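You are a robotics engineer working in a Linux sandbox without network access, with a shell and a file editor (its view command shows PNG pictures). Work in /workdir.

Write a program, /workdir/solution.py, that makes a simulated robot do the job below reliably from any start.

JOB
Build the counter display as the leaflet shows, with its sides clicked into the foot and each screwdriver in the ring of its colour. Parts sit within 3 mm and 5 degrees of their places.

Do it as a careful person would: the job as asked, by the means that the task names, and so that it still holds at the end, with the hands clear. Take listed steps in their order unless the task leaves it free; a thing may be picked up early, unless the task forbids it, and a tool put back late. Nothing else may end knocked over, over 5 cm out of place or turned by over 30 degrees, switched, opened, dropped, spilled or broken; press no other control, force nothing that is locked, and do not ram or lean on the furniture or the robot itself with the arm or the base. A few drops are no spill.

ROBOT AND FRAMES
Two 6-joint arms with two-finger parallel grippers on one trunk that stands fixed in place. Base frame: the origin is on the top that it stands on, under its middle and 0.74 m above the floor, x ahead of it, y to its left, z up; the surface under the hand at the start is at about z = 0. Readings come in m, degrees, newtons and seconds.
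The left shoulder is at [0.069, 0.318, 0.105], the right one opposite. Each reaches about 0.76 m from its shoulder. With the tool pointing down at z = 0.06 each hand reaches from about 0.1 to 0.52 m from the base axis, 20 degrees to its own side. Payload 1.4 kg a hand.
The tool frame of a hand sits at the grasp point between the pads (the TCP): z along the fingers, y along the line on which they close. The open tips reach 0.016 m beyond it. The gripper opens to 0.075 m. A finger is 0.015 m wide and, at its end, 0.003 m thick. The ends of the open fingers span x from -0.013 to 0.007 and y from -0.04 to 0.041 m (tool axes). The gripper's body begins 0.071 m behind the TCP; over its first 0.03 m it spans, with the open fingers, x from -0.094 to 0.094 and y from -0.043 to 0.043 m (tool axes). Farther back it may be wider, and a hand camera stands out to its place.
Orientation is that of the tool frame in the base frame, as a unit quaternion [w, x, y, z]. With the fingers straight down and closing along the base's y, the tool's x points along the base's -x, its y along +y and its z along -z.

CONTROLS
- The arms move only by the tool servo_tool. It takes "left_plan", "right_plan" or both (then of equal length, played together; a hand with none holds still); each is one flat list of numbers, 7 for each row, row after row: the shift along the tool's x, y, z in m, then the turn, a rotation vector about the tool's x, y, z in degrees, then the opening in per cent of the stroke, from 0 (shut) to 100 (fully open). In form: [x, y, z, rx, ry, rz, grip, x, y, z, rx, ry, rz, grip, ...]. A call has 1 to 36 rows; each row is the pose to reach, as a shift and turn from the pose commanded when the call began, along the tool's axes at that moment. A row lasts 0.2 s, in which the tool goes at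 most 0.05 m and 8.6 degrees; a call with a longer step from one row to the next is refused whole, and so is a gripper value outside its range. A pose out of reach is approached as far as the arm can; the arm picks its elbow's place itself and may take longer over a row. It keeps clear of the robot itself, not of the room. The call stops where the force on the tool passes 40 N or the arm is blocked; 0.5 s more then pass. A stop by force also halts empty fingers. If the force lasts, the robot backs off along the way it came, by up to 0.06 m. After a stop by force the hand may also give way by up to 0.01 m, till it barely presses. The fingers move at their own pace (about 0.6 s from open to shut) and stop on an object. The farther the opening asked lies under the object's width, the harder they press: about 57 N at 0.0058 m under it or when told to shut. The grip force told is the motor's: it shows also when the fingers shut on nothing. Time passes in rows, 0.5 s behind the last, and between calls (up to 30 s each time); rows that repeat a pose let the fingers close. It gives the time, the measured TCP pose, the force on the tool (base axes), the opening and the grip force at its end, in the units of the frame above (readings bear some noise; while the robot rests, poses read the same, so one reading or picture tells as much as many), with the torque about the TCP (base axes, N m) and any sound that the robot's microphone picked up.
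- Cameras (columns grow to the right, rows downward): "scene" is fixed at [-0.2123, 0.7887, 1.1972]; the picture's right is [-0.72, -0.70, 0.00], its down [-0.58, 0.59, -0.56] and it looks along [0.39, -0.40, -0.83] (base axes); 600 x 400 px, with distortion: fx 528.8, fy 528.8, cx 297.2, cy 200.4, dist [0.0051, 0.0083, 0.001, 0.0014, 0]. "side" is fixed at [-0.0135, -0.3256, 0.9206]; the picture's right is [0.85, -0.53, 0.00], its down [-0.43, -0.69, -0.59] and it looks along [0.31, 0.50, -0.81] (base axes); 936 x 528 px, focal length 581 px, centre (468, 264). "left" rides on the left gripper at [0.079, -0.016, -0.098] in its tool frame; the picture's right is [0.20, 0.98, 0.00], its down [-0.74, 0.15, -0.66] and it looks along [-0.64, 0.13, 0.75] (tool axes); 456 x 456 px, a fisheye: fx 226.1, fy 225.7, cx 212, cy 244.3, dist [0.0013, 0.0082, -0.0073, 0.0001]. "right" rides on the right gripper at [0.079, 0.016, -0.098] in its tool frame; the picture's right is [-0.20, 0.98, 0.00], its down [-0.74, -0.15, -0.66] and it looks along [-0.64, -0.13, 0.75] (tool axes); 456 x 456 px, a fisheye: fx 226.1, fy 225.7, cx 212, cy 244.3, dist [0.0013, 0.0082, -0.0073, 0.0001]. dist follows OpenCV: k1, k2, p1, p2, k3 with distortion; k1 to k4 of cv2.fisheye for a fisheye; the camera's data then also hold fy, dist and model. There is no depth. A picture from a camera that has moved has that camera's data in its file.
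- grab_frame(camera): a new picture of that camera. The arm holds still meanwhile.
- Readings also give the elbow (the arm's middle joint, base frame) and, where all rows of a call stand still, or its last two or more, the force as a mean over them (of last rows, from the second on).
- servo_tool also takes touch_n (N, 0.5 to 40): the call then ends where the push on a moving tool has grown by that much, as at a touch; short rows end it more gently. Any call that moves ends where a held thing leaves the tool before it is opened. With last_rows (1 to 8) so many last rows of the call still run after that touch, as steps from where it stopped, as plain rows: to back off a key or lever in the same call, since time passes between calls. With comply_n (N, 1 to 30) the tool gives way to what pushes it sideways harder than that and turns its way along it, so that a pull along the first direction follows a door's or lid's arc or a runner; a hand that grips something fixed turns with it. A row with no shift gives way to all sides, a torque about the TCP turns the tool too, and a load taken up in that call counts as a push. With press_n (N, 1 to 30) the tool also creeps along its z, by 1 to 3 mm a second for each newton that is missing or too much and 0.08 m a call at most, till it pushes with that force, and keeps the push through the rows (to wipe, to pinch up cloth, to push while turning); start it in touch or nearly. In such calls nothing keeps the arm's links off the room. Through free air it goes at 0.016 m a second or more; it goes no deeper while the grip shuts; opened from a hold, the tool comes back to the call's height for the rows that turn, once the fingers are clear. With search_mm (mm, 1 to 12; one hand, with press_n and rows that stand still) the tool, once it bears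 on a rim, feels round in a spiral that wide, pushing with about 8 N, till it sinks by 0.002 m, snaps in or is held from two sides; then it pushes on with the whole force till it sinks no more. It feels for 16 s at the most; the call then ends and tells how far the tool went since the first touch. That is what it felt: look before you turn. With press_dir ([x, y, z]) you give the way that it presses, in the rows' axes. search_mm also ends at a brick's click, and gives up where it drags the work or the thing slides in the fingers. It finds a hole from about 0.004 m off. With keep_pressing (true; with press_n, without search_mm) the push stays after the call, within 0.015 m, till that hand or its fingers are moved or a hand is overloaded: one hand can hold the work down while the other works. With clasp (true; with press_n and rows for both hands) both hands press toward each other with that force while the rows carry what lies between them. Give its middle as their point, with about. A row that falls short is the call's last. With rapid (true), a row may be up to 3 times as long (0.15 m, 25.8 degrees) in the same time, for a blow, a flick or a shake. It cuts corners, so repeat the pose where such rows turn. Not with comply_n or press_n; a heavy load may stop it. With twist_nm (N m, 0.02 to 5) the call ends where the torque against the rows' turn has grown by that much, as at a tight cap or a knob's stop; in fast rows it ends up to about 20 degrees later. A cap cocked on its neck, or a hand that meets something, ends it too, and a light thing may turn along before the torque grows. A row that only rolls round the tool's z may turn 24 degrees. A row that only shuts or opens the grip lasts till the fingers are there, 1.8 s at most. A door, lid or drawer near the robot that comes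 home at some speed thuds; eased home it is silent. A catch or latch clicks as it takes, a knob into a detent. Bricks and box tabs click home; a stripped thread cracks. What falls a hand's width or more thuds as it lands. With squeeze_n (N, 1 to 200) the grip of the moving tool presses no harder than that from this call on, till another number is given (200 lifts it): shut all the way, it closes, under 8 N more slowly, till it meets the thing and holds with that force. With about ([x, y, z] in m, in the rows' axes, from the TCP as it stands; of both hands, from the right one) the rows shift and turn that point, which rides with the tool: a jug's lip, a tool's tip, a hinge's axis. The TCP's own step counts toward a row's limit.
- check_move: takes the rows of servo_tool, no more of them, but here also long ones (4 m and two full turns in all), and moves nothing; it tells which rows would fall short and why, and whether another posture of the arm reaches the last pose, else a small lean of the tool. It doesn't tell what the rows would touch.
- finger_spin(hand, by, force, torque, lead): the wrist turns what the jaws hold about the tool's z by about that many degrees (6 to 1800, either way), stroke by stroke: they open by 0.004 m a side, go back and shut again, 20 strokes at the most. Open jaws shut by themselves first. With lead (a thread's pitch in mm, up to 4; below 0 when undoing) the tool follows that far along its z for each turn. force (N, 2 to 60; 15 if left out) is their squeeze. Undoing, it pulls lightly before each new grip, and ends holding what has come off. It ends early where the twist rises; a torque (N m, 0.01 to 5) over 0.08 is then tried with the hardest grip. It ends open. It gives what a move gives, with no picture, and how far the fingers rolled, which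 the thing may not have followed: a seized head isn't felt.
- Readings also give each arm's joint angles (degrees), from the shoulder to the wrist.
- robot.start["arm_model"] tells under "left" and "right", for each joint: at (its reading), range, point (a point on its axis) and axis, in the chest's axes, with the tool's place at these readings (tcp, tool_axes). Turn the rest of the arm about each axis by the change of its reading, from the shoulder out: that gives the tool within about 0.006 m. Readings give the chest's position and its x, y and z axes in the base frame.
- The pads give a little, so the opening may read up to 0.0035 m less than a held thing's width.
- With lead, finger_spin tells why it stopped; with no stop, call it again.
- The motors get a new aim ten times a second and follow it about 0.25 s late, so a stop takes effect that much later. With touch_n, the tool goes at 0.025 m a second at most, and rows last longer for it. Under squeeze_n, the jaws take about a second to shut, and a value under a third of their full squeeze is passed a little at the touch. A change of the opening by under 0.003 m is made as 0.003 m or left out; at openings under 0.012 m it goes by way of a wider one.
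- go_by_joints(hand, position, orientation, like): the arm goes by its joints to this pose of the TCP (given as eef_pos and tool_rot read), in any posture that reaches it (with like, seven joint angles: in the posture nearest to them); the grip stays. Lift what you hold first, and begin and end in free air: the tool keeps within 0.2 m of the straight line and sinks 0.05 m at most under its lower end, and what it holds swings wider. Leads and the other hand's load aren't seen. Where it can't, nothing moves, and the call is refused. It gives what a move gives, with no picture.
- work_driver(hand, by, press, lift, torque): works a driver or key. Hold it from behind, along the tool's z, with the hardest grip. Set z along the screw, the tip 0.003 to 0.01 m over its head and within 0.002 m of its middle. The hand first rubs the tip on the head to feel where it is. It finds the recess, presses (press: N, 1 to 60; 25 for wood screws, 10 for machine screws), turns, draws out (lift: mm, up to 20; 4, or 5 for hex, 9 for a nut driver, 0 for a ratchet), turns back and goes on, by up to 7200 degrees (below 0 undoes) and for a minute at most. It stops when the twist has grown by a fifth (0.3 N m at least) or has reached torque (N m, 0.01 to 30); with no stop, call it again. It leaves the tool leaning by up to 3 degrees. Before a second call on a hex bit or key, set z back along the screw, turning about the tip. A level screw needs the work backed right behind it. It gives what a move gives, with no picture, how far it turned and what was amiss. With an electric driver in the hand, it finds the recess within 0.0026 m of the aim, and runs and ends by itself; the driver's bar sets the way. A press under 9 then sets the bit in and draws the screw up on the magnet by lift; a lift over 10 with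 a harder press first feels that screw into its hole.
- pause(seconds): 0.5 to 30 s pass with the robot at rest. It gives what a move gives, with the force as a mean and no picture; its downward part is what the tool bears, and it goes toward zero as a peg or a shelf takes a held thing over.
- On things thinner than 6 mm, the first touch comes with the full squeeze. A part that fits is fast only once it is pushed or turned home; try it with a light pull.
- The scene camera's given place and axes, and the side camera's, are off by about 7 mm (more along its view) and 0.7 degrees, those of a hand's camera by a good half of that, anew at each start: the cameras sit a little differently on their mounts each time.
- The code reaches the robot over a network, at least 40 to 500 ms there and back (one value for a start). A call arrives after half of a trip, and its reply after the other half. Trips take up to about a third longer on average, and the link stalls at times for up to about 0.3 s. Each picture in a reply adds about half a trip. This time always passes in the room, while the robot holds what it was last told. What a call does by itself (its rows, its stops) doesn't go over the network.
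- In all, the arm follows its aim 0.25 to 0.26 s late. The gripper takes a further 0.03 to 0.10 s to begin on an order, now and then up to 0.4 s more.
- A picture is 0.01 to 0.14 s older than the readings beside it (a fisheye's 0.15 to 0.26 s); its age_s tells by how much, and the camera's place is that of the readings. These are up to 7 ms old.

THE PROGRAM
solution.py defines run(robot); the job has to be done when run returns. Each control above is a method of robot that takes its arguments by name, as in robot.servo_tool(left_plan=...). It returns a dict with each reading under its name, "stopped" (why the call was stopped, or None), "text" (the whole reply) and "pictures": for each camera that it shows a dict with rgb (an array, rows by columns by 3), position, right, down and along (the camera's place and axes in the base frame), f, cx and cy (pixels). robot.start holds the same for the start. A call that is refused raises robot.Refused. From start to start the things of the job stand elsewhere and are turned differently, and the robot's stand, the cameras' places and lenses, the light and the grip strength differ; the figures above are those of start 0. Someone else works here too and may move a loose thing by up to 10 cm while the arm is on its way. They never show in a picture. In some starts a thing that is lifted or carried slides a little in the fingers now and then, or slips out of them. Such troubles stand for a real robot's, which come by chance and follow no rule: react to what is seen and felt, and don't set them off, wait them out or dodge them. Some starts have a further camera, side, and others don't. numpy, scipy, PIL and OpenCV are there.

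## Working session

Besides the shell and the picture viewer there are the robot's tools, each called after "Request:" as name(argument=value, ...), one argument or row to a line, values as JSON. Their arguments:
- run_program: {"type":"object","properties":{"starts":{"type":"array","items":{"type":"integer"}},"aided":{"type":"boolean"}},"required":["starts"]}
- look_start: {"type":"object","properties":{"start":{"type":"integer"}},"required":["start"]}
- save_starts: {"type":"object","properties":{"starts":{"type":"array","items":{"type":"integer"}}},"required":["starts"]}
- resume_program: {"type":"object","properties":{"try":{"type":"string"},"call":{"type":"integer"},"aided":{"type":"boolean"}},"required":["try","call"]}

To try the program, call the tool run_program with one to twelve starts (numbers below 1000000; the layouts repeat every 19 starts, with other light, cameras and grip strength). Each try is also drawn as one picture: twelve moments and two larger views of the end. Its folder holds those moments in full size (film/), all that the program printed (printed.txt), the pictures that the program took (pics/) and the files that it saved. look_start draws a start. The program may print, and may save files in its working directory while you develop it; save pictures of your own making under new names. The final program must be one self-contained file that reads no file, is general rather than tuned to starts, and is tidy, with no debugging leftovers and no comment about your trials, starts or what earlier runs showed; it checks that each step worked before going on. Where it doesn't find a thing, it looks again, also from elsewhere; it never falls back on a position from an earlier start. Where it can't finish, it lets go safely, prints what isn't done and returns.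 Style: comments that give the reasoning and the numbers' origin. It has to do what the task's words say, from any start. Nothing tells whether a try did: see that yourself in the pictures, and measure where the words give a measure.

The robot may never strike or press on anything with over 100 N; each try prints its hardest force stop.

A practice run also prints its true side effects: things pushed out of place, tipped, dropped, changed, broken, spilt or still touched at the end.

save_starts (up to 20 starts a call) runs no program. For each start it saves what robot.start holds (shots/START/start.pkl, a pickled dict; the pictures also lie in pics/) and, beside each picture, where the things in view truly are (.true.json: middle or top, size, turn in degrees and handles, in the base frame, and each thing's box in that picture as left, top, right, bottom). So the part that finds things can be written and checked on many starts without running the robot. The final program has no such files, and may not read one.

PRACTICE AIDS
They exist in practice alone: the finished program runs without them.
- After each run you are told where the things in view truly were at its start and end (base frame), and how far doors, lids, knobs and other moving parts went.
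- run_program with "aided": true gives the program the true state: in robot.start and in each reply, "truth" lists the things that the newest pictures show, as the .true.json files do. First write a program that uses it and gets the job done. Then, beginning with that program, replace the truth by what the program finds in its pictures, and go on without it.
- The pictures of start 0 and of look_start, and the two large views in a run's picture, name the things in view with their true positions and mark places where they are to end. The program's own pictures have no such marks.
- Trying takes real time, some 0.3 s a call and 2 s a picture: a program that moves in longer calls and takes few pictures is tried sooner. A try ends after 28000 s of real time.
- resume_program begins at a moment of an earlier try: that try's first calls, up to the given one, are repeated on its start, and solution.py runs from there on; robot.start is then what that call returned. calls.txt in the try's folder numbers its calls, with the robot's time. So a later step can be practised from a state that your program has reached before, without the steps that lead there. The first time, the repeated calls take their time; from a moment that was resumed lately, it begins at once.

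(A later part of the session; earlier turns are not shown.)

```bash
cd /workdir; cat dev/build.sh; dev/build.sh dev/x0.py; python3 -m py_compile solution.py && wc -l solution.py src/*; cat dev/x0.py
```

```text
#!/bin/bash
# usage: build.sh [main.py]  -> solution.py with debug hooks; no argument: final
cd /workdir
python3 - "$@" <<'P'
import glob,sys
s='\n\n'.join(open(f).read() for f in sorted(glob.glob('src/*.py')))
if len(sys.argv)>1: s+=open('dev/debug.py').read()+'\n'+open(sys.argv[1]).read()
exec(compile(s,'solution.py','exec'),{});open('solution.py','w').write(s)
P
  2464 solution.py
   181 src/a_geometry.py
   269 src/b_shapes.py
   636 src/c_vision.py
   137 src/d_planner.py
   186 src/e_robot.py
   318 src/f_grasps.py
   200 src/g_handling.py
   401 src/h_job.py
  4792 total
```

```bash
cd /workdir; cat src/h_job.py
```

```text
# ---------------------------------------------------------------------------------------------
# The job
# ---------------------------------------------------------------------------------------------

WEIGHT = 1.2   # N, about each part's; so much is handed to its seat before the fingers open


class Seat:
    """Where a part goes. `goals` are its equally good final poses in the base part's axes, `points`
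    those of its points that enter the openings, `entry` the height over the goal at which they meet
    the rims, `play` the clearance there in x and y (m), and `loose` how far off it may come to rest
    once it is in. It is let go `drop` over the goal, leaning by `lean`; the hand may brush `ignore`."""

    def __init__(self, part, base, goals, points, entry, play, loose, drop=0.0, lean=0, ignore=()):
        self.part, self.base, self.goals = part, base, np.reshape(goals, (-1, 4, 4))
        self.points, self.entry, self.play, self.loose = np.array(points, float), entry, np.array(play), loose
        self.drop, self.lean, self.ignore, self.goal = drop, turn(1, lean), ignore, self.goals[0]
        self.rise = entry + 0.015 - drop   # from so far over its release the part comes straight down
        self.arm = self.hold = None        # the hand that let it go, and how that held it
        self.misses, self.done = 0, False

    def releases(self):
        return self.base.place() @ up(self.drop) @ self.goals @ self.lean

    def offsets(self):
        """How far the entering points are off their final places, in the base part's axes."""
        return carry(inverse(self.base.place()) @ self.part.place(), self.points) - carry(self.goal, self.points)

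    def astray(self):
        """Whether the part is too far off: the job allows 3 mm, less what a picture may be wrong by."""
        return np.abs(self.offsets()).max() > 0.0022

    def tool(self, height, spot=(0, 0)):
        """The hand's pose that holds the part this high over its goal."""
        return self.base.place() @ shift(*spot, height) @ self.goal @ self.lean @ inverse(self.part.pose)


ENDS = [(0, -SIDE_Y * MM, 0), (0, SIDE_Y * MM, 0)]


def side_seat(side, base, goal):
    return Seat(side, base, goal, [(0, 0, -TAB_DEPTH * MM)], TAB_DEPTH * MM, (0.0025, 0.0005), spread(1, 1))


def rest_seat(panel, rest):
    """A panel's own slot in the rest."""
    if panel.name != "sign":
        return side_seat(panel, rest, IN_REST[panel.name])
    goal = IN_REST["sign"]
    return Seat(panel, rest, goal @ turn(2, np.array([0, 180])), ENDS, REST_TOP * MM - goal[2, 3], (0.003, 0.001), spread(2, 2))


def seats(things):
    """The leaflet's steps 2 to 7, in its order."""
    foot = things["foot"]
    out = [side_seat(things[name], foot, shift(0, y * MM, FOOT_TOP * MM))
           for name, y in (("first side", SIDE_Y), ("second side", -SIDE_Y))]
    # For the rear finger to clear the upper rail, the lower one leans forward. At 8 degrees its
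    # slots take up to 9 mm of the tenons; it is let go at 6 and slides down the rest by itself.
    out += [Seat(things[name], foot, shift(x * MM, 0, (FOOT_TOP + z) * MM), ENDS, TENON_HEIGHT * MM,
                 (0.0015, 0.0005), spread((0.4, 0.4, 4), (1.5, 1, 0.1)), *way)
            for (name, (x, z)), way in zip(STEPS.items(), [(), (0.01, -8, [things["three-hole rail"]])])]
    out.append(Seat(things["sign"], foot, shift(FORK_X * MM, 0, (FOOT_TOP + FORK_BOTTOM) * MM) @ turn(2, np.array([0, 180])),
                    ENDS, (POST_TOP - FORK_BOTTOM) * MM, (0.0015, 0.01), spread((0.3, 4, 0.3), (0.1, 1, 0.1))))
    for name, colour in DRIVERS.items():
        rail, shaft = next(rail for rail in RINGS if colour in RINGS[rail]), things[name].shape.shaft
        goals = shift(0, RINGS[rail][colour] * MM, RAIL_TOP * MM) @ turn(2, np.arange(0, 360, 10))
        out.append(Seat(things[name], things[rail], goals, [(0, 0, -shaft)], shaft, (0.002, 0.002), spread(1, (2, 2, 8))))
    return out


class Builder(Handler):
    def __init__(self, robot):
        super().__init__(robot)
        self.seats = seats(self.things)
        self.friction = 4.0   # N, a first guess for sliding the foot

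    def face_front(self):
        """Finds the foot's front: pale lettering runs 60 mm either way from the middle of that face."""
        foot = self.things["foot"]
        y, z = grid(np.arange(-115, 116, 5.0), [10, 13, 16])
        face, middle, ends = np.c_[np.full(len(y), -66.0), y, z] * MM, np.abs(y) < 55, np.abs(y) > 75
        flips = (0, 180)
        for arm, k in self.viewpoints(*((carry(pose, face[::8]), -pose[:3, 0]) for pose in foot.place() @ turn(2, flips))):
            picture = self.watch(arm, foot)[0]
            eye, points = arm.camera.place(), carry(foot.place() @ turn(2, flips[k]), face)
            pixels = picture.pixels(carry(inverse(eye), points))
            seen = picture.within(pixels) & ~hidden(eye[:3, 3], points, join(self.world.boxes(), self.world.arm_boxes()))
            green = sample(picture.rgb, pixels[None])[0, :, 1]   # purple has little of it
            if min((seen & middle).sum(), (seen & ends).sum()) > 12:
                paler = green[seen & middle].mean() / np.median(green[seen & ends])
                foot.turn_over(turn(2, flips[k] + 180 * (paler < 1.3)))
                return
        raise Trouble("the foot's front can't be seen")

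    def slide(self, way):
        """Pinches the foot and slides it along a way, as far as one hold serves and the foot follows."""
        foot, holds, arms = self.things["foot"], foot_holds(), list(self.arms.values())
        tools = (way @ holds.poses[:, None]).reshape(-1, 4, 4)
        ratings = np.array([Space(self.world, arm, holds.opening, ignore=[foot], others=False).rate(
            tools, tools @ shift(z=-holds.back)).reshape(-1, len(way)) for arm in arms])
        counts = np.logical_and.accumulate(ratings > GOOD, -1).sum(-1)
        k, j = np.unravel_index((counts - 20 * holds.costs + ratings.mean(-1) - 99 * (counts < 3)).argmax(), counts.shape)
        arm, hold = arms[k], holds.poses[j]
        if counts[k, j] < 3:
            raise Trouble("no hand can slide the foot")
        self.park(self.other(arm))
        if not self.reach(arm, foot, hold, holds):
            return
        self.grip(arm, 0)
        for poses in np.array_split(way[1:counts[k, j]], counts[k, j] // 3):
            if abs(arm.width - holds.width) > 0.005:
                break
            foot.attach(arm)
            try:
                for pose in poses:
                    self.drag(arm, pose, hold)
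                self.bear(arm, arm.place())
            finally:
                arm.loosen(2 * SLOP)   # what is left of the pull bends the arm
                foot.loosen(spread(2, 3), hold)
                foot.settle(*foot.shape.stances[0])
            self.examine(arm, foot, spread((4, 4, 0), (0, 0, 5)), hold)
            moved, turned = gap(foot.place(), poses[-1])
            if moved > 0.025 or turned > 15:
                break
        self.grip(arm, holds.opening)
        self.move(arm, arm.place() @ shift(z=-holds.back - 0.03), 0.005, pace=0.008)
        self.watch(arm, foot)

    def drag(self, arm, pose, hold):
        """One step of a slide. Friction would bend the arm by 30 mm, so it is added to the aim: it
        acts against the step as if at 75 mm, the mean radius of the foot's underside. How strong it
        is, is learnt from how far the foot falls short."""
        def way_left():
            level = arm.place() @ inverse(hold)
            x, y = carry(inverse(pose), level[:3, 3])[:2]
            return -np.array([x, y, 0.075 * np.radians(heading((inverse(pose) @ level)[:3, 0]))])

        for _ in range(3):
            x, y, spin = direction = unit(way_left())
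            self.exert(arm, pose @ hold, self.friction * np.array([x, y, 0, 0, 0, 0.075 * spin]) @ adjoint(inverse(pose)), 0.006)
            self.friction = np.clip(self.friction + 120 * way_left() @ direction, 1, 14)
            if np.linalg.norm(way_left()) < 0.006:
                break

    def outlook(self, remaining):
        """How well the arms reach the hardest of these seats, as the foot now lies."""
        before, ratings = self.world.save(), []
        for seat in remaining:
            ratings.append(Planner(self.world, seat.part, seat.releases(), seat.rise, seat.ignore).wanted.max())
            seat.part.reset(seat.base, seat.goal, seat.loose)
        self.world.restore(before)
        return min(ratings)

    def set_foot(self):
        """Step 1. The arms can only build with the front roughly toward them and at a fair
        distance, so a foot that lies otherwise is slid there."""
        foot = self.things["foot"]
        for _ in range(10):
            if foot.lost is not None:
                self.search(foot)
            if abs(heading(foot.place()[:3, 0])) < 25 and self.outlook(self.seats) > 0.3:
                return
            self.put_down()
            way, asides = turning_way(self.world)
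            if asides:
                thing, spots = asides.popitem()
                holds = holds_for(thing)
                self.lay_down(thing, spots[self.obtain(thing, lambda: spots, holds.lift)], holds)
            else:
                self.slide(way)
        raise Trouble("the foot would not slide to where the arms can build")

    def post(self, seat):
        """Sends the free hand to where its camera shows the held part and its openings, across the pads."""
        arm, helper = seat.part.parent, self.other(seat.part.parent)
        rims = carry(seat.base.place() @ up(seat.entry + MM) @ seat.goal, seat.points)
        points = np.vstack([carry(seat.part.place(), seat.part.shape.skin(0.1)), np.tile(rims, (6, 1))])
        across = arm.place()[:3, 1]
        facing = unit(across * np.sign(across @ (helper.base[:3, 3] - rims[0])) + [0, 0, 0.5])
        later = [arm.solve(seat.tool(seat.drop) @ shift(z=-back))[0] for back in (0, 0.06)]
        score, joints = plan_view(self.world, helper, points, facing, [None, *later])
        if score > 0:
            self.travel(helper, joints)

    def sight_in(self, seat):
        """Measures the held part against its base with both hands' cameras."""
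        arm, root, planned = seat.part.parent, seat.base.root(), seat.base.place()
        root.loosen(spread((0.5, 0.5, 0), (0, 0, 0.2)))
        if max(borne_out(sights, root) for sights in self.inspect(arm, self.other(arm))) < 0.5:
            root.lose()
            raise Trouble(f"the {root.name} is not where it was")
        moved, turned = gap(planned, seat.base.place())
        if moved > 0.012 or turned > 5:
            raise Trouble(f"the {root.name} has been moved")

    def engage(self, seat, depth=0.007):
        """Gets the part into its openings. The arm rests less exactly than their play, so it pecks:
        each miss rules out the place where it came down. Gives the place that let it in."""
        arm, above = seat.part.parent, seat.entry + 0.005
        spots = np.stack(grid(*[np.linspace(-0.004, 0.004, 33)] * 2), -1)
        odds = 1 / (1 + (spots ** 2).sum(1) / 0.0012 ** 2) ** 2
        hits = 1 / (1 + (((spots[:, None] - spots) / (seat.play + 0.0003)) ** 4).sum(-1))
        for _ in range(14):
            spot = spots[(hits @ odds).argmax()]
            self.move(arm, seat.tool(above, spot), 0.002, pace=0.006)
            self.sight_in(seat)
            self.move(arm, seat.tool(above, spot), 0.001)
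            where = seat.offsets().mean(0)[:2]
            for force in (0,) if seat.drop else (0, 4):   # just inside, friction may hold it
                self.bear(arm, seat.tool(seat.entry - depth, spot), force, pace=0.002)
                if seat.offsets()[:, 2].mean() > seat.entry - 0.2 * depth:
                    break
                arm.loosen(SLOP)   # a rim may bend the arm, which the readings don't tell
                self.sight_in(seat)
                if seat.offsets()[:, 2].max() < seat.entry - 0.4 * depth:
                    return seat.offsets().mean(0)[:2] * (seat.play < 0.005)
            odds *= 1 - 0.7 * hits[np.linalg.norm(spots - where, axis=1).argmin()]
            self.bear(arm, seat.tool(above, spot))
        raise Trouble(f"the {seat.part.name} does not go in")

    def sink(self, seat, spot):
        """Lowers a part that is in its openings, in stages, so that a jam is felt before it builds up force."""
        arm = seat.part.parent
        for height in [*np.arange(seat.entry - 0.018, 0.008, -0.028), seat.drop]:
            self.bear(arm, seat.tool(height, spot), WEIGHT * (height == 0), pace=0.005)
            if seat.offsets()[:, 2].min() > height + 0.008:
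                self.bear(arm, seat.tool(seat.entry + 0.008, spot))
                raise Trouble(f"the {seat.part.name} jams")

    def click(self, seat, spot):
        """Pushes a side home, harder and harder till its catch is heard."""
        arm = seat.part.parent
        for force in range(5, 35, 5):
            self.bear(arm, seat.tool(0, spot), force)
            if "snap" in self.sounds or "click" in self.sounds:
                self.bear(arm, seat.tool(0, spot))
                return
        self.bear(arm, seat.tool(seat.entry + 0.008, spot))
        raise Trouble(f"the {seat.part.name} did not click")

    def centre(self, seat, spot):
        """The sign has no stop along its forks, so it is set down anew till it is seen in the middle."""
        arm = seat.part.parent
        for _ in range(6):
            self.sight_in(seat)
            if abs(seat.offsets()[:, 1].mean()) < 0.0008:
                return
            self.move(arm, seat.tool(0.008, spot), 0.001, pace=0.005)
            self.bear(arm, seat.tool(0, spot), WEIGHT)

    def release(self, seat):
        """Lets the part go and draws the fingers off it."""
        part, arm = seat.part, seat.part.parent
        seat.arm, seat.hold, rear = arm, inverse(part.pose), part.place() @ shift(0.02, 0, 0.006)
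        self.grip(arm, arm.width + (0.005 if seat.drop else 0.014))
        part.reset(seat.base, seat.goal, seat.loose)
        if seat.drop:   # more lean, about the rear finger's tip, frees it from between the rails
            self.bear(arm, rear @ shift(0.001) @ turn(1, -5) @ inverse(rear) @ arm.place())
        self.move(arm, arm.place() @ shift(z=-holds_for(part).back), 0.005, pace=0.008)

    def press(self, seat, force):
        """A rail that tips as it is let go wedges on its tenons. The shut fingers, turned as they
        held it, push on its highest part: the edge, beyond the 20 mm tenons, levers it free."""
        slope = (inverse(seat.base.place() @ seat.goal) @ seat.part.place())[2, :2]
        x, y = np.clip(slope * [1, 4], [-0.015, -0.06], [0.015, 0.06])
        tips = shift(*-seat.hold[:3, 3]) @ seat.hold @ shift(z=-TIP_REACH)

        def tool(height):
            return seat.base.place() @ seat.goal @ shift(x, y, height + RAIL_TOP * MM) @ seat.lean @ tips

        self.move(seat.arm, tool(0.035))
        self.grip(seat.arm, 0)
        self.move(seat.arm, tool(0.02), 0.001, pace=0.006)
        self.bear(seat.arm, tool(0), force)
        self.bear(seat.arm, tool(0.035))
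        self.grip(seat.arm, 0.04)

    def confirm(self, seat):
        """Looks at a part that has been let go: with the other hand, which has the better view,
        then with the one that held it, then from elsewhere."""
        part, front = seat.part, unit(seat.base.place()[:3, :3] @ [-1, 0, 1])
        part.reset(seat.base, seat.goal, seat.loose)
        elsewhere = (arm for arm, _ in self.viewpoints((carry(part.place(), part.shape.skin(0.1)), front)))
        for arm in itertools.chain([self.other(seat.arm), seat.arm], elsewhere):
            if borne_out(self.examine(arm, part, spread((3, 3, 7), 3)), part) > 0.45:
                return
        seat.done = False
        part.lose(fallen=True)
        raise Trouble(f"the {part.name} is not in its place")

    def hover(self, seat, height):
        """Brings the part over its place. A long move ends up to 20 mm off, so it ends higher if it can."""
        arm, heights = seat.part.parent, height + np.array([0.025, 0.012, 0])
        joints, room = arm.solve(seat.tool(heights))
        free = (room > 3) & (self.space(arm).clearance(joints) > 0.008)
        self.go(arm, seat.tool(heights[np.r_[free[:-1], True].argmax()]))
        self.move(arm, seat.tool(height), 0.005)

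    def insert(self, seat):
        """Fetches the part and lowers it into its openings. Gives the place that let it in."""
        seat.goal = seat.goals[self.obtain(seat.part, seat.releases, seat.rise, seat.ignore)]
        self.park(self.other(seat.part.parent))
        self.hover(seat, seat.entry + 0.018)
        self.post(seat)
        self.sight_in(seat)
        self.sounds = ""
        seat.misses += 1
        spot = self.engage(seat)
        self.sink(seat, spot)
        seat.misses = 0
        return spot

    def install(self, seat):
        part = seat.part
        if seat.misses > 1 and part.name not in IN_REST:   # another hold may show it better
            seat.misses = 0
            self.put_down()
        if part.parent is not seat.base or (part.name == "sign" and seat.astray()):
            spot = self.insert(seat)
            if part.name == "sign":
                self.centre(seat, spot)
            elif part.name in IN_REST:
                self.click(seat, spot)
            self.release(seat)
        self.confirm(seat)
        for force in (6, 10, 14):
            if part.name in RINGS and seat.offsets()[:, 2].max() > 0.002:
                self.press(seat, force)
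                self.confirm(seat)
        # A clicked side or a hanging driver can't be partly in place.
        if part.name in (*RINGS, "sign") and seat.astray():
            raise Trouble(f"the {part.name} sits {np.abs(seat.offsets()).max() / MM:.1f} mm off its place")
        if part.name not in DRIVERS:   # its fit holds it more exactly than a picture tells
            along = seat.offsets()[:, 1].mean() * (part.name == "sign")
            part.reset(seat.base, shift(y=along) @ seat.goal, spread(0.2, 0.1))
        seat.done = True

    def put_down(self):
        """Empties the hands: a panel goes back into the rest, anything else onto a free spot."""
        for thing in filter(None, map(self.held, self.arms.values())):
            if thing.name in IN_REST:
                seat = rest_seat(thing, self.things["rest"])
                self.insert(seat)
                self.release(seat)
            else:
                self.lay_down(thing, Planner(self.world, thing, thing.place()[None], 0).spot(), holds_for(thing))

    def review(self):
        """Looks over the finished display, as a later step may have knocked a driver out."""
        foot = self.things["foot"]
        points = np.vstack([carry(part.place(), part.shape.skin(0.1)) for part in self.world.members(foot)])
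        drivers = [seat for seat in self.seats if seat.part.name in DRIVERS]
        unseen = drivers
        for arm, _ in self.viewpoints((points[::4], unit(foot.place()[:3, :3] @ [-1, 0, 1]))):
            sights = self.watch(arm, foot)[1].values()
            unseen = [seat for seat in unseen if borne_out(sights, seat.part) < 0.45]
            if not unseen:
                break
        for seat in unseen:
            self.install(seat)

    def insist(self, step, *arguments):
        """Does a step, and begins it anew from wherever things are if something goes wrong. Gives
        whether it was done."""
        for attempt in range(8):
            try:
                if attempt:
                    self.recover()
                step(*arguments)
                return True
            except (Trouble, ValueError) as trouble:   # a ValueError is a fit without a solution
                print(f"{step.__name__}: {trouble}")
        return False

    def withdraw(self):
        """Takes the hands away. What no place could be found for is lowered till it touches."""
        for arm in self.arms.values():
            thing = self.held(arm)
            if thing:
                with contextlib.suppress(Trouble):
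                    self.play(arm, between(arm.aim, up(0.02 - arm.aim[2, 3]) @ arm.aim, np.linspace(0, 1, 26)), touch_n=4)
                self.grip(arm, STROKE)
                thing.attach(None)
                self.recover()
            self.park(arm)

    def build(self):
        steps = [(self.survey,), (self.face_front,), (self.set_foot,), *((self.install, seat) for seat in self.seats), (self.review,)]
        finished = all(self.insist(*step) for step in steps)
        self.insist(self.put_down)
        self.insist(self.withdraw)
        if finished:
            print("The display is built.")
        else:
            print("Not done:", ", ".join(seat.part.name for seat in self.seats if not seat.done) or "the last look over it")


def run(robot):
    Builder(robot).build()
```

```bash
cd /workdir; cat dev/t23.py; (timeout 1500 python3 dev/t23.py 5 18 2 > /tmp/t23.out 2>&1 &) ; cat src/e_robot.py src/g_handling.py
```

```text
from t9 import *
class Sim(Builder):
    """moves without a robot: checks routes and views"""
    def travel(s,arm,joints):
        t0=time.time();way=s.space(arm).route(arm.read_joints,joints);s.tr=max(s.tr,time.time()-t0)
        arm.follow(link_poses(arm.base,joints)[-1]);arm.aim=arm.read
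    def jump(s,arm,tool): arm.follow(link_poses(arm.base,s.posture(arm,tool))[-1])
    def take(s,thing,planner):
        arm,hold=planner.pick();s.park(s.other(arm));arm.width=planner.holds.opening
        s.go(arm,thing.place()@hold@shift(z=-planner.holds.back));s.jump(arm,up(planner.holds.lift)@thing.place()@hold)
        thing.reset(arm,inverse(hold),spread(.1,.1));arm.width=planner.holds.width;s.out+=arm.name[0]+('~' if thing.name in DRIVERS and abs(hold[0,1])>.1 else '')
    def hand_over(s,thing,planner):
        g=thing.parent;t=s.other(g);q,hold=planner.meeting(g,t);s.park(t);s.travel(g,q);t.width=.032
        s.go(t,thing.place()@hold@shift(z=-.06));s.jump(t,thing.place()@hold);thing.reset(t,inverse(hold),spread(.1,.1));t.width=.005;g.width=.032
        s.jump(g,g.place()@shift(z=-.08));s.park(g);s.out+='>'+t.name[0]
    def lay_down(s,thing,spot,holds):
        arm=thing.parent;tool=spot@inverse(thing.pose);s.go(arm,up(holds.lift)@tool);thing.reset(None,spot,spread(.1,.1));arm.width=holds.opening;s.jump(arm,tool@shift(z=-holds.back));s.out+='_'
    def install(s,seat):
        part,holds,rise=seat.part,holds_for(seat.part),seat.entry+.015;s.out+=' '+part.name[:3]+':'
        upper=[s.things['three-hole rail']] if seat.drop else []
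        try:
            G=seat.base.place()@up(seat.drop)@seat.goals@seat.lean
            seat.goal=seat.goals[s.obtain(part,lambda:G,rise-seat.drop,upper)];arm=part.parent;h=s.other(arm)
            s.out+='%.1f'%Planner(s.world,part,G,rise-seat.drop,upper).places(arm,inverse(part.pose)[None]).max()
            s.park(h);s.go(arm,seat.tool(rise+.005));s.post(seat)
            eye=h.camera.place()[:3,3];rim=carry(seat.base.place()@up(seat.entry)@seat.goal,seat.points).mean(0);d=eye-rim
            s.out+='(%d,a%d,e%d)'%(np.linalg.norm(d)*100,np.degrees(np.arccos(abs(unit(d*[1,1,0])@unit(arm.place()[:3,1]*[1,1,0])))),np.degrees(np.arcsin(unit(d)[2])))
            s.jump(arm,seat.tool(seat.drop)@shift(z=-holds.back));arm.width+=.014
        except Trouble as e:
            s.out+='FAIL(%s)'%e
            for k,a in s.arms.items(): a.follow(link_poses(a.base,PARK[k])[-1])
        part.reset(seat.base,seat.goal,spread(.1,.1))
def sim(s,jitter=0):
    w=truth_world(s);w.__class__=Sim;w.out='';w.tr=0;t0=time.time()
    for seat in seats(w.things): w.install(seat)
    print(s,w.out,'route %.0fs all %.0fs'%(w.tr,time.time()-t0),flush=True)
if __name__=='__main__':
    for s in map(int,sys.argv[1:]): sim(s)
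# ---------------------------------------------------------------------------------------------
# Moving and looking
# ---------------------------------------------------------------------------------------------

STROKE = 0.075
# Degrees that each joint gives per N m, measured by pressing: its motor's spring and its flex.
GIVE = np.array([0.72, 0.77, 0.87, 6.0, 6.3, 6.3])
PARK = {"left": np.array([70.0, -35, 105, 55, 0, 0]), "right": np.array([-45.0, -35, 105, 55, 0, 0])}
TABLE = (np.array([0.0, -0.65]), np.array([0.62, 0.9]))   # the part of the table that the arms reach
SURE = 1.35   # a mark from World.find that only the thing itself gets
# Postures that keep the hand over 0.24 m high. The second set is for what the first did not show.
SWEEPS = [{"left": [(10, -25, 95, 75, 0, 0), (-25, -15, 85, 80, -20, -45), (-60, -30, 100, 80, 15, 10),
                    (25, -5, 75, 80, 25, 50), (50, -40, 103, 82, -5, -10), (80, -30, 100, 80, -20, 20)],
           "right": [(5, -35, 100, 82, 0, 0), (35, -15, 85, 80, 20, 45), (65, -5, 75, 80, -20, -20)]},
          {"left": [(100, -10, 80, 80, 0, 60), (35, 5, 65, 80, 0, -60), (-10, -45, 104, 82, 0, 0),
                    (-45, 5, 65, 80, 0, 60), (-70, -10, 80, 80, 0, -60)],
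           "right": [(-20, -10, 80, 80, 0, -50), (25, -40, 103, 82, 0, 0), (50, 10, 60, 80, 0, 60)]}]


class Worker:
    def __init__(self, robot):
        self.robot, self.world = robot, World(robot.start)
        self.things, self.arms = self.world.things, self.world.arms
        self.grips = dict.fromkeys(HANDS, 100.0)
        self.sounds = ""
        for hand in HANDS:
            self.world.fit_fingers(self.world.picture(hand, robot.start["pictures"][hand]))

    def play(self, arm, reads, grip=None, slack=None, **options):
        """Sends poses, given as they would be read in free air. arm.aim is that pose for the
        present command. A move with `slack` is a free one: it teaches how far the arm comes to rest
        off its command, and counts as held up where that changes by more than the way explains."""
        far, turned = gap(np.array([arm.aim, *reads[:-1]]), np.array(reads))
        way = np.maximum(far, 0.003 * turned).sum()
        if grip is not None:
            self.grips[arm.name] = float(np.clip(100 * grip / STROKE, 0, 100))
        for k in range(0, len(reads), 26):   # so few rows never turn by half a turn
            steps = to_step(inverse(arm.aim) @ np.array(reads[k:k + 26]))
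            rows = np.c_[steps[:, :3], np.degrees(steps[:, 3:]), np.full(len(steps), self.grips[arm.name])]
            try:
                reply = self.robot.servo_tool(**{arm.name + "_plan": rows.ravel().tolist()}, **options)
            except self.robot.Refused as refusal:
                raise Trouble(f"a move was refused: {refusal}") from None
            self.sounds += str(reply.get("heard", ""))
            for each in self.arms.values():
                each.note(reply)
            if reply["stopped"]:
                arm.aim = arm.read
                raise Trouble(f"the {arm.name} arm was stopped: {reply['stopped']}")
            arm.aim = reads[k + len(steps) - 1]
        if slack:
            if gap(arm.aim, arm.read)[0] > slack + min(0.15 * way, 0.02):
                raise Trouble(f"the {arm.name} arm was held up")
            # Each rest scatters by about 0.8 mm, so a short move is believed only by half.
            arm.aim = between(arm.aim, arm.read, min(1.0, 0.5 + way / 0.04))

    def line(self, arm, joints, pace=0.012):
        """Readings on the straight way to a posture. The last is repeated, as the arm follows late."""
        goal = link_poses(arm.base, joints)[-1]
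        far, turned = gap(arm.aim, goal)
        count = int(max(far, turned * 0.003) / pace) + 1
        return [*between(arm.aim, goal, np.arange(1, count + 1) / count), goal, goal]

    def posture(self, arm, tool):
        joints, room = arm.solve(tool)
        if room < -1 or not np.allclose(arm.links(joints)[-1], tool, atol=0.003):
            raise Trouble(f"out of the {arm.name} arm's reach")
        return joints

    def move(self, arm, tool, tolerance=0.003, pace=0.012):
        """Goes straight to a true pose, then works off what friction left over."""
        for _ in range(4):
            self.play(arm, self.line(arm, self.posture(arm, tool), pace), slack=max(2 * tolerance, 0.007))
            far, turned = gap(arm.place(), tool)
            if max(far, turned * 0.002) < tolerance:
                break

    def exert(self, arm, tool, wrench, pace):
        """Holds a true pose and exerts a force and a torque (about the base's origin). The joints
        are springs, so each is aimed beyond its place by its own share of the load; a plain aim
        along the force would tip the wrist."""
        joints = self.posture(arm, tool)
        self.play(arm, self.line(arm, joints + GIVE * (wrench @ joint_axes(*arm.truth(joints))), pace))

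    def bear(self, arm, tool, force=0.0, pace=0.004):
        """Holds a true pose and bears down with a force."""
        down = np.array([0, 0, -force])
        self.exert(arm, tool, np.r_[down, np.cross(tool[:3, 3], down)], pace)

    def held(self, arm):
        return next((thing for thing in self.world.known() if thing.parent is arm), None)

    def space(self, arm, **options):
        thing = self.held(arm)
        return Space(self.world, arm, arm.width, thing and (thing, thing.pose), **options)

    def travel(self, arm, joints):
        """Goes to a posture by a free way."""
        way, reads = self.space(arm).route(arm.read_joints, joints), []
        for a, b in zip(way, way[1:]):
            poses = link_poses(arm.base, np.linspace(a, b, 20))[-1]
            far, turned = gap(poses[:-1], poses[1:])
            count = int(19 * max(far.max() / 0.036, turned.max() / 6.5) * np.pi / 2) + 1
            shares = (1 - np.cos(np.pi * np.arange(1, count + 1) / count)) / 2   # eases in and out
            reads += list(link_poses(arm.base, a + np.outer(shares, b - a))[-1])
        self.play(arm, reads + reads[-1:] * 2, slack=0.01)

    def grip(self, arm, width):
        self.play(arm, [arm.aim] * 2, width)

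    def snap(self, name):
        return self.world.picture(name, self.robot.grab_frame(camera=name)["pictures"][name])

    def look(self, name, picture=None):
        """Fits a new picture. Gives the sights by thing; those that it doesn't bear out change nothing."""
        world, picture = self.world, picture or self.snap(name)
        things, doubted, aimed = world.known(), {}, False
        for thing in things:
            if thing.parent in self.arms.values():
                thing.loosen(spread(0.3, 0.3), inverse(thing.pose))
        while True:
            standing = [s.thing for s in world.sights(picture, things) if not s.thing.rides(picture.camera.parent)]
            if standing and (aimed or world.blur(picture, standing) > 4):
                world.aim(picture, standing)
            sights, cover = world.fit(picture, lambda: world.sights(picture, things), (10, 7, 5, 3, 2, 2))
            weak = [sight for sight in sights if sight.support < 0.45]
            if not weak:
                world.commit(cover)
                break
            world.trial = np.zeros(len(world.trial))
            if not aimed and len(weak) > 0.5 * len(sights):
                aimed = True
                continue
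            doubted.update({sight.thing: sight for sight in weak})
            things = [thing for thing in things if thing not in doubted]
        return picture, {**doubted, **{sight.thing: sight for sight in sights}}

    def rise(self, arm):
        """Straight up from the start, till the hand is above everything. That high, the wrist only
        reaches with the fingers tilted outward."""
        tool, yaw = arm.place(), turn(2, arm.read_joints[0])
        goal = shift(*tool[:2, 3], 0.29) @ yaw @ turn(1, -36) @ inverse(shift(*tool[:3, 3]) @ yaw) @ tool
        self.move(arm, goal, 0.02, pace=0.02)

    def discover(self, picture, sights, marks):
        """Looks in a picture for all that is not yet surely found. The parts lie round the foot."""
        foot, rest = self.things["foot"], self.things["rest"]
        for thing in self.things.values():
            if thing in sights and sights[thing].support < 0.3 and sights[thing].worth.sum() > 20:
                marks[thing] = 0
            if thing.name in IN_REST or (thing.name in DRIVERS and not picture.fisheye) or marks[thing] > SURE:
                continue
            if thing is foot:
                marks[thing] = self.world.find(picture, thing, *TABLE, marks[thing])
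            elif foot.pose is not None and not any(other.parent is thing for other in self.things.values()):
                middle = foot.place()[:2, 3]
                marks[thing] = self.world.find(picture, thing, np.maximum(TABLE[0], middle - 0.5),
                                               np.minimum(TABLE[1], middle + 0.5), marks[thing])
        if rest.pose is not None and self.things["sign"].pose is None and picture.fisheye:
            self.world.find_in_rest(picture)

    def survey(self):
        """Finds all parts. The sweeps, with the wrists turned this way and that, also show the arms' errors."""
        marks = dict.fromkeys(self.things.values(), 0)
        for hand, arm in self.arms.items():
            if arm.place()[2, 3] < 0.2:
                self.rise(arm)
            self.travel(arm, PARK[hand])
        for name in self.world.cameras:
            if name not in HANDS:
                self.discover(*self.look(name), marks)
        for sweeps in SWEEPS:
            for hand, arm in self.arms.items():
                for joints in sweeps[hand]:
                    self.travel(arm, np.array(joints, float))
                    picture = self.snap(hand)
                    self.world.fit_fingers(picture)
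                    self.discover(*self.look(hand, picture), marks)
                self.travel(arm, PARK[hand])
            missing = [thing.name for thing in self.things.values() if thing.pose is None]
            if not missing:
                break
        if set(missing) - {"leaflet"}:
            raise Trouble("not found: " + ", ".join(missing))
        across = [thing.place()[1, 3] for thing in self.world.known() if thing.name not in RINGS]
        self.world.breadth = (min(across), max(across))
# ---------------------------------------------------------------------------------------------
# Taking and placing parts
# ---------------------------------------------------------------------------------------------

SLIDE = spread((1.5, 0.2, 1.5), (0.4, 1.5, 0.4))   # in the tool's axes: a held thing slides along the pads
EMPTY = 0.002   # shut fingers read less than this; on the thinnest part they read 0.004 m


class Handler(Worker):
    def park(self, arm):
        if np.abs(arm.read_joints - PARK[arm.name]).max() > 5:
            self.travel(arm, PARK[arm.name])

    def other(self, arm):
        return next(each for each in self.arms.values() if each is not arm)

    def go(self, arm, tool):
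        self.travel(arm, self.posture(arm, tool))

    def watch(self, arm, *wanted):
        """Looks, and follows what has been moved on the table: the wanted things, or what they stand
        on, and whatever else is not where it was."""
        picture, sights = self.look(arm.name)
        roots = [thing.root() for thing in wanted]
        roots += [thing.root() for thing, sight in sights.items()
                  if sight.share > 0.4 and borne_out(sights.values(), thing.root()) < 0.55]
        moved = [root for root in dict.fromkeys(roots) if root.shape and root.name != "leaflet"
                 and self.world.find_near(picture, root, sights.values())]
        return self.look(arm.name, picture) if moved else (picture, sights)

    def viewpoints(self, *targets):
        """Brings the empty hands, the best view first, to where they see one of the targets (points
        and the direction that they face). Yields the arm and the target's number each time."""
        views = [(*plan_view(self.world, arm, *target), arm, k)
                 for arm in self.arms.values() if not self.held(arm) for k, target in enumerate(targets)]
        for score, joints, arm, k in sorted(views, key=lambda view: -view[0]):
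            if score > 0:
                self.park(self.other(arm))
                self.travel(arm, joints)
                yield arm, k

    def examine(self, arm, thing, sigma, about=np.eye(4), doubt=0.7):
        """Looks at a thing that may be off by `sigma` and gives the sights. Where its support is
        under `doubt`, other poses are tried."""
        picture, sights = self.watch(arm)
        if thing in sights and sights[thing].support < doubt:
            self.world.refit(picture, thing, sigma, about)
            sights = self.look(arm.name, picture)[1]
        return sights.values()

    def inspect(self, arm, helper=None):
        """Looks at a held thing, which may have slid in the pads, and at what lies round it. The
        hand's own camera sees the pads edge-on, so a helping hand's has the last word. Gives the
        sights of each picture."""
        thing = self.held(arm)
        if arm.width < EMPTY:
            raise Trouble(f"the {thing.name} is not in the hand")
        sights = []
        for each, doubt in ((arm, 0.45), (helper, 0.7))[:2 if helper else 1]:
            thing.loosen(SLIDE, inverse(thing.pose))
            sights.append(self.examine(each, thing, 3 * SLIDE, inverse(thing.pose), doubt))
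        return sights

    def search(self, thing):
        """Looks for a missing thing with the fixed cameras and from above, first from the postures
        nearest to where it was."""
        last, mark = thing.lost[:3, 3], 0
        views = [(self.arms[hand], np.array(joints, float)) for sweeps in SWEEPS for hand in HANDS for joints in sweeps[hand]]

        def off_centre(view):
            eye = view[0].links(view[1])[-1] @ view[0].camera.pose
            local = carry(inverse(eye), last)
            return np.linalg.norm(local) * (2 - unit(local)[2]) ** 3

        for name in self.world.cameras:
            if name not in HANDS and thing.name not in DRIVERS:
                mark = self.world.find(self.look(name)[0], thing, *TABLE, mark)
        for arm, joints in sorted(views, key=off_centre):
            if not self.held(arm) and self.space(arm, others=False).clearance(joints[None])[0] > TRAVEL_GAP:
                self.park(self.other(arm))
                self.travel(arm, joints)
                found = self.world.find(self.watch(arm)[0], thing, *TABLE, mark)
                if found > SURE or found == mark > 0:
                    return
                mark = found
        if thing.lost is not None:
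            raise Trouble(f"the {thing.name} is nowhere to be seen")

    def reach(self, arm, thing, hold, holds):
        """Brings the open fingers round a thing, with a look at each stage. Gives up, with False,
        if the thing turns out to lie elsewhere."""
        planned = thing.place()

        def tool(back):
            return thing.place() @ hold @ shift(z=-back)

        self.grip(arm, holds.opening)
        far = holds.back + 0.05
        backs = [far, holds.back] if self.space(arm).rate(tool(far)[None], need=0.01)[0] > 0 else [holds.back] * 2
        self.go(arm, tool(backs[0]))
        thing.loosen(spread(1, 0.5))
        for back in backs[1:] + [0]:
            if borne_out(self.watch(arm, thing)[1].values(), thing) < 0.3:
                if thing.parent is not self.other(arm):
                    thing.root().lose()
                raise Trouble(f"the {thing.name} is not where it was")
            moved, turned = gap(planned, thing.place())
            if moved > 0.015 or turned > 10:
                return False
            self.move(arm, tool(back), pace=0.008)
        self.look(arm.name)
        self.move(arm, tool(0), 0.0012)
        return True

    def clamp(self, arm, thing, hold):
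        """Shuts the fingers. They centre the thing and turn it flat to their pads."""
        slip = to_step(inverse(arm.place()) @ thing.place() @ hold) * [1, 0, 1, 0, 1, 0]
        self.grip(arm, 0)
        if arm.width < EMPTY:
            raise Trouble(f"the fingers missed the {thing.name}")
        thing.reset(arm, from_step(slip) @ inverse(hold), np.zeros(6))
        thing.loosen(spread((0.5, 0.4, 0.5), (0.7, 0.5, 0.7)), inverse(thing.pose))

    def take(self, thing, planner):
        arm, hold = planner.pick()
        self.park(self.other(arm))
        thing.tried.append((arm, hold))
        if self.reach(arm, thing, hold, planner.holds):
            self.clamp(arm, thing, hold)
            self.move(arm, up(planner.holds.lift) @ arm.place(), 0.006, pace=0.006)
            self.inspect(arm)
        else:
            thing.tried.pop()

    def hand_over(self, thing, planner):
        giver, taker = thing.parent, self.other(thing.parent)
        joints, hold = planner.meeting(giver, taker)
        self.park(taker)
        self.travel(giver, joints)
        self.inspect(giver)
        if self.reach(taker, thing, hold, planner.holds):
            self.clamp(taker, thing, hold)
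            self.grip(giver, planner.holds.opening)
            self.move(giver, giver.place() @ shift(z=-planner.holds.back - 0.02), 0.01)
            self.inspect(taker)
            self.park(giver)
        else:
            self.move(taker, taker.place() @ shift(z=-0.03), 0.01)

    def lay_down(self, thing, spot, holds):
        """Puts a held thing on the table or on the rest."""
        arm = thing.parent

        def tool(height):
            return up(height) @ spot @ inverse(thing.pose)

        self.go(arm, tool(holds.lift))
        self.inspect(arm)
        self.move(arm, tool(0.006), pace=0.006)
        self.bear(arm, tool(-0.001), pace=0.002)
        self.grip(arm, holds.opening)
        stance, sigma = thing.shape.stances[0]
        thing.loosen(spread(1.5, 3))
        thing.settle(up(spot[2, 3] - stance[2, 3]) @ stance, sigma)
        self.move(arm, arm.place() @ shift(z=-holds.back), 0.005, pace=0.008)
        self.watch(arm, thing)

    def obtain(self, thing, goals, rise, ignore=()):
        """Gets a thing into a hand that can bring it to one of its goals, which a function gives, as
        they may move. Tells which."""
        for _ in range(8):
            for root in (self.things["foot"], thing.root()):
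                if root.lost is not None:
                    self.search(root)
            planner = Planner(self.world, thing, goals(), rise, ignore)
            if thing.parent not in self.arms.values():
                self.take(thing, planner)
                continue
            ratings = planner.places(thing.parent, inverse(thing.pose)[None])[0]
            if ratings.max() > 0.05:
                return ratings.argmax()
            if thing.name in IN_REST:
                self.hand_over(thing, planner)
            else:
                self.lay_down(thing, planner.spot(), planner.holds)
        raise Trouble(f"found no hold that brings the {thing.name} to its place")

    def recover(self):
        """After a trouble: notes what has left the hands, and draws them away from what they may touch."""
        for arm in self.arms.values():
            thing = self.held(arm)
            if thing and arm.width < EMPTY:
                thing.lose(fallen=True)
            if not self.held(arm) and self.grips[arm.name] == 0:
                self.grip(arm, arm.width + 0.012)
            rise, back = grid([0, 0.025, 0.05], [0] if self.held(arm) else [0, 0.04])
            ways = up(rise) @ arm.place() @ shift(z=-back)
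            joints, room = arm.solve(ways)
            gaps = np.minimum(self.space(arm).clearance(joints), 0.015) - 0.01 * (rise + back)
            self.move(arm, ways[np.argmax(gaps + np.minimum(room, 0))], 0.012, pace=0.006)
```

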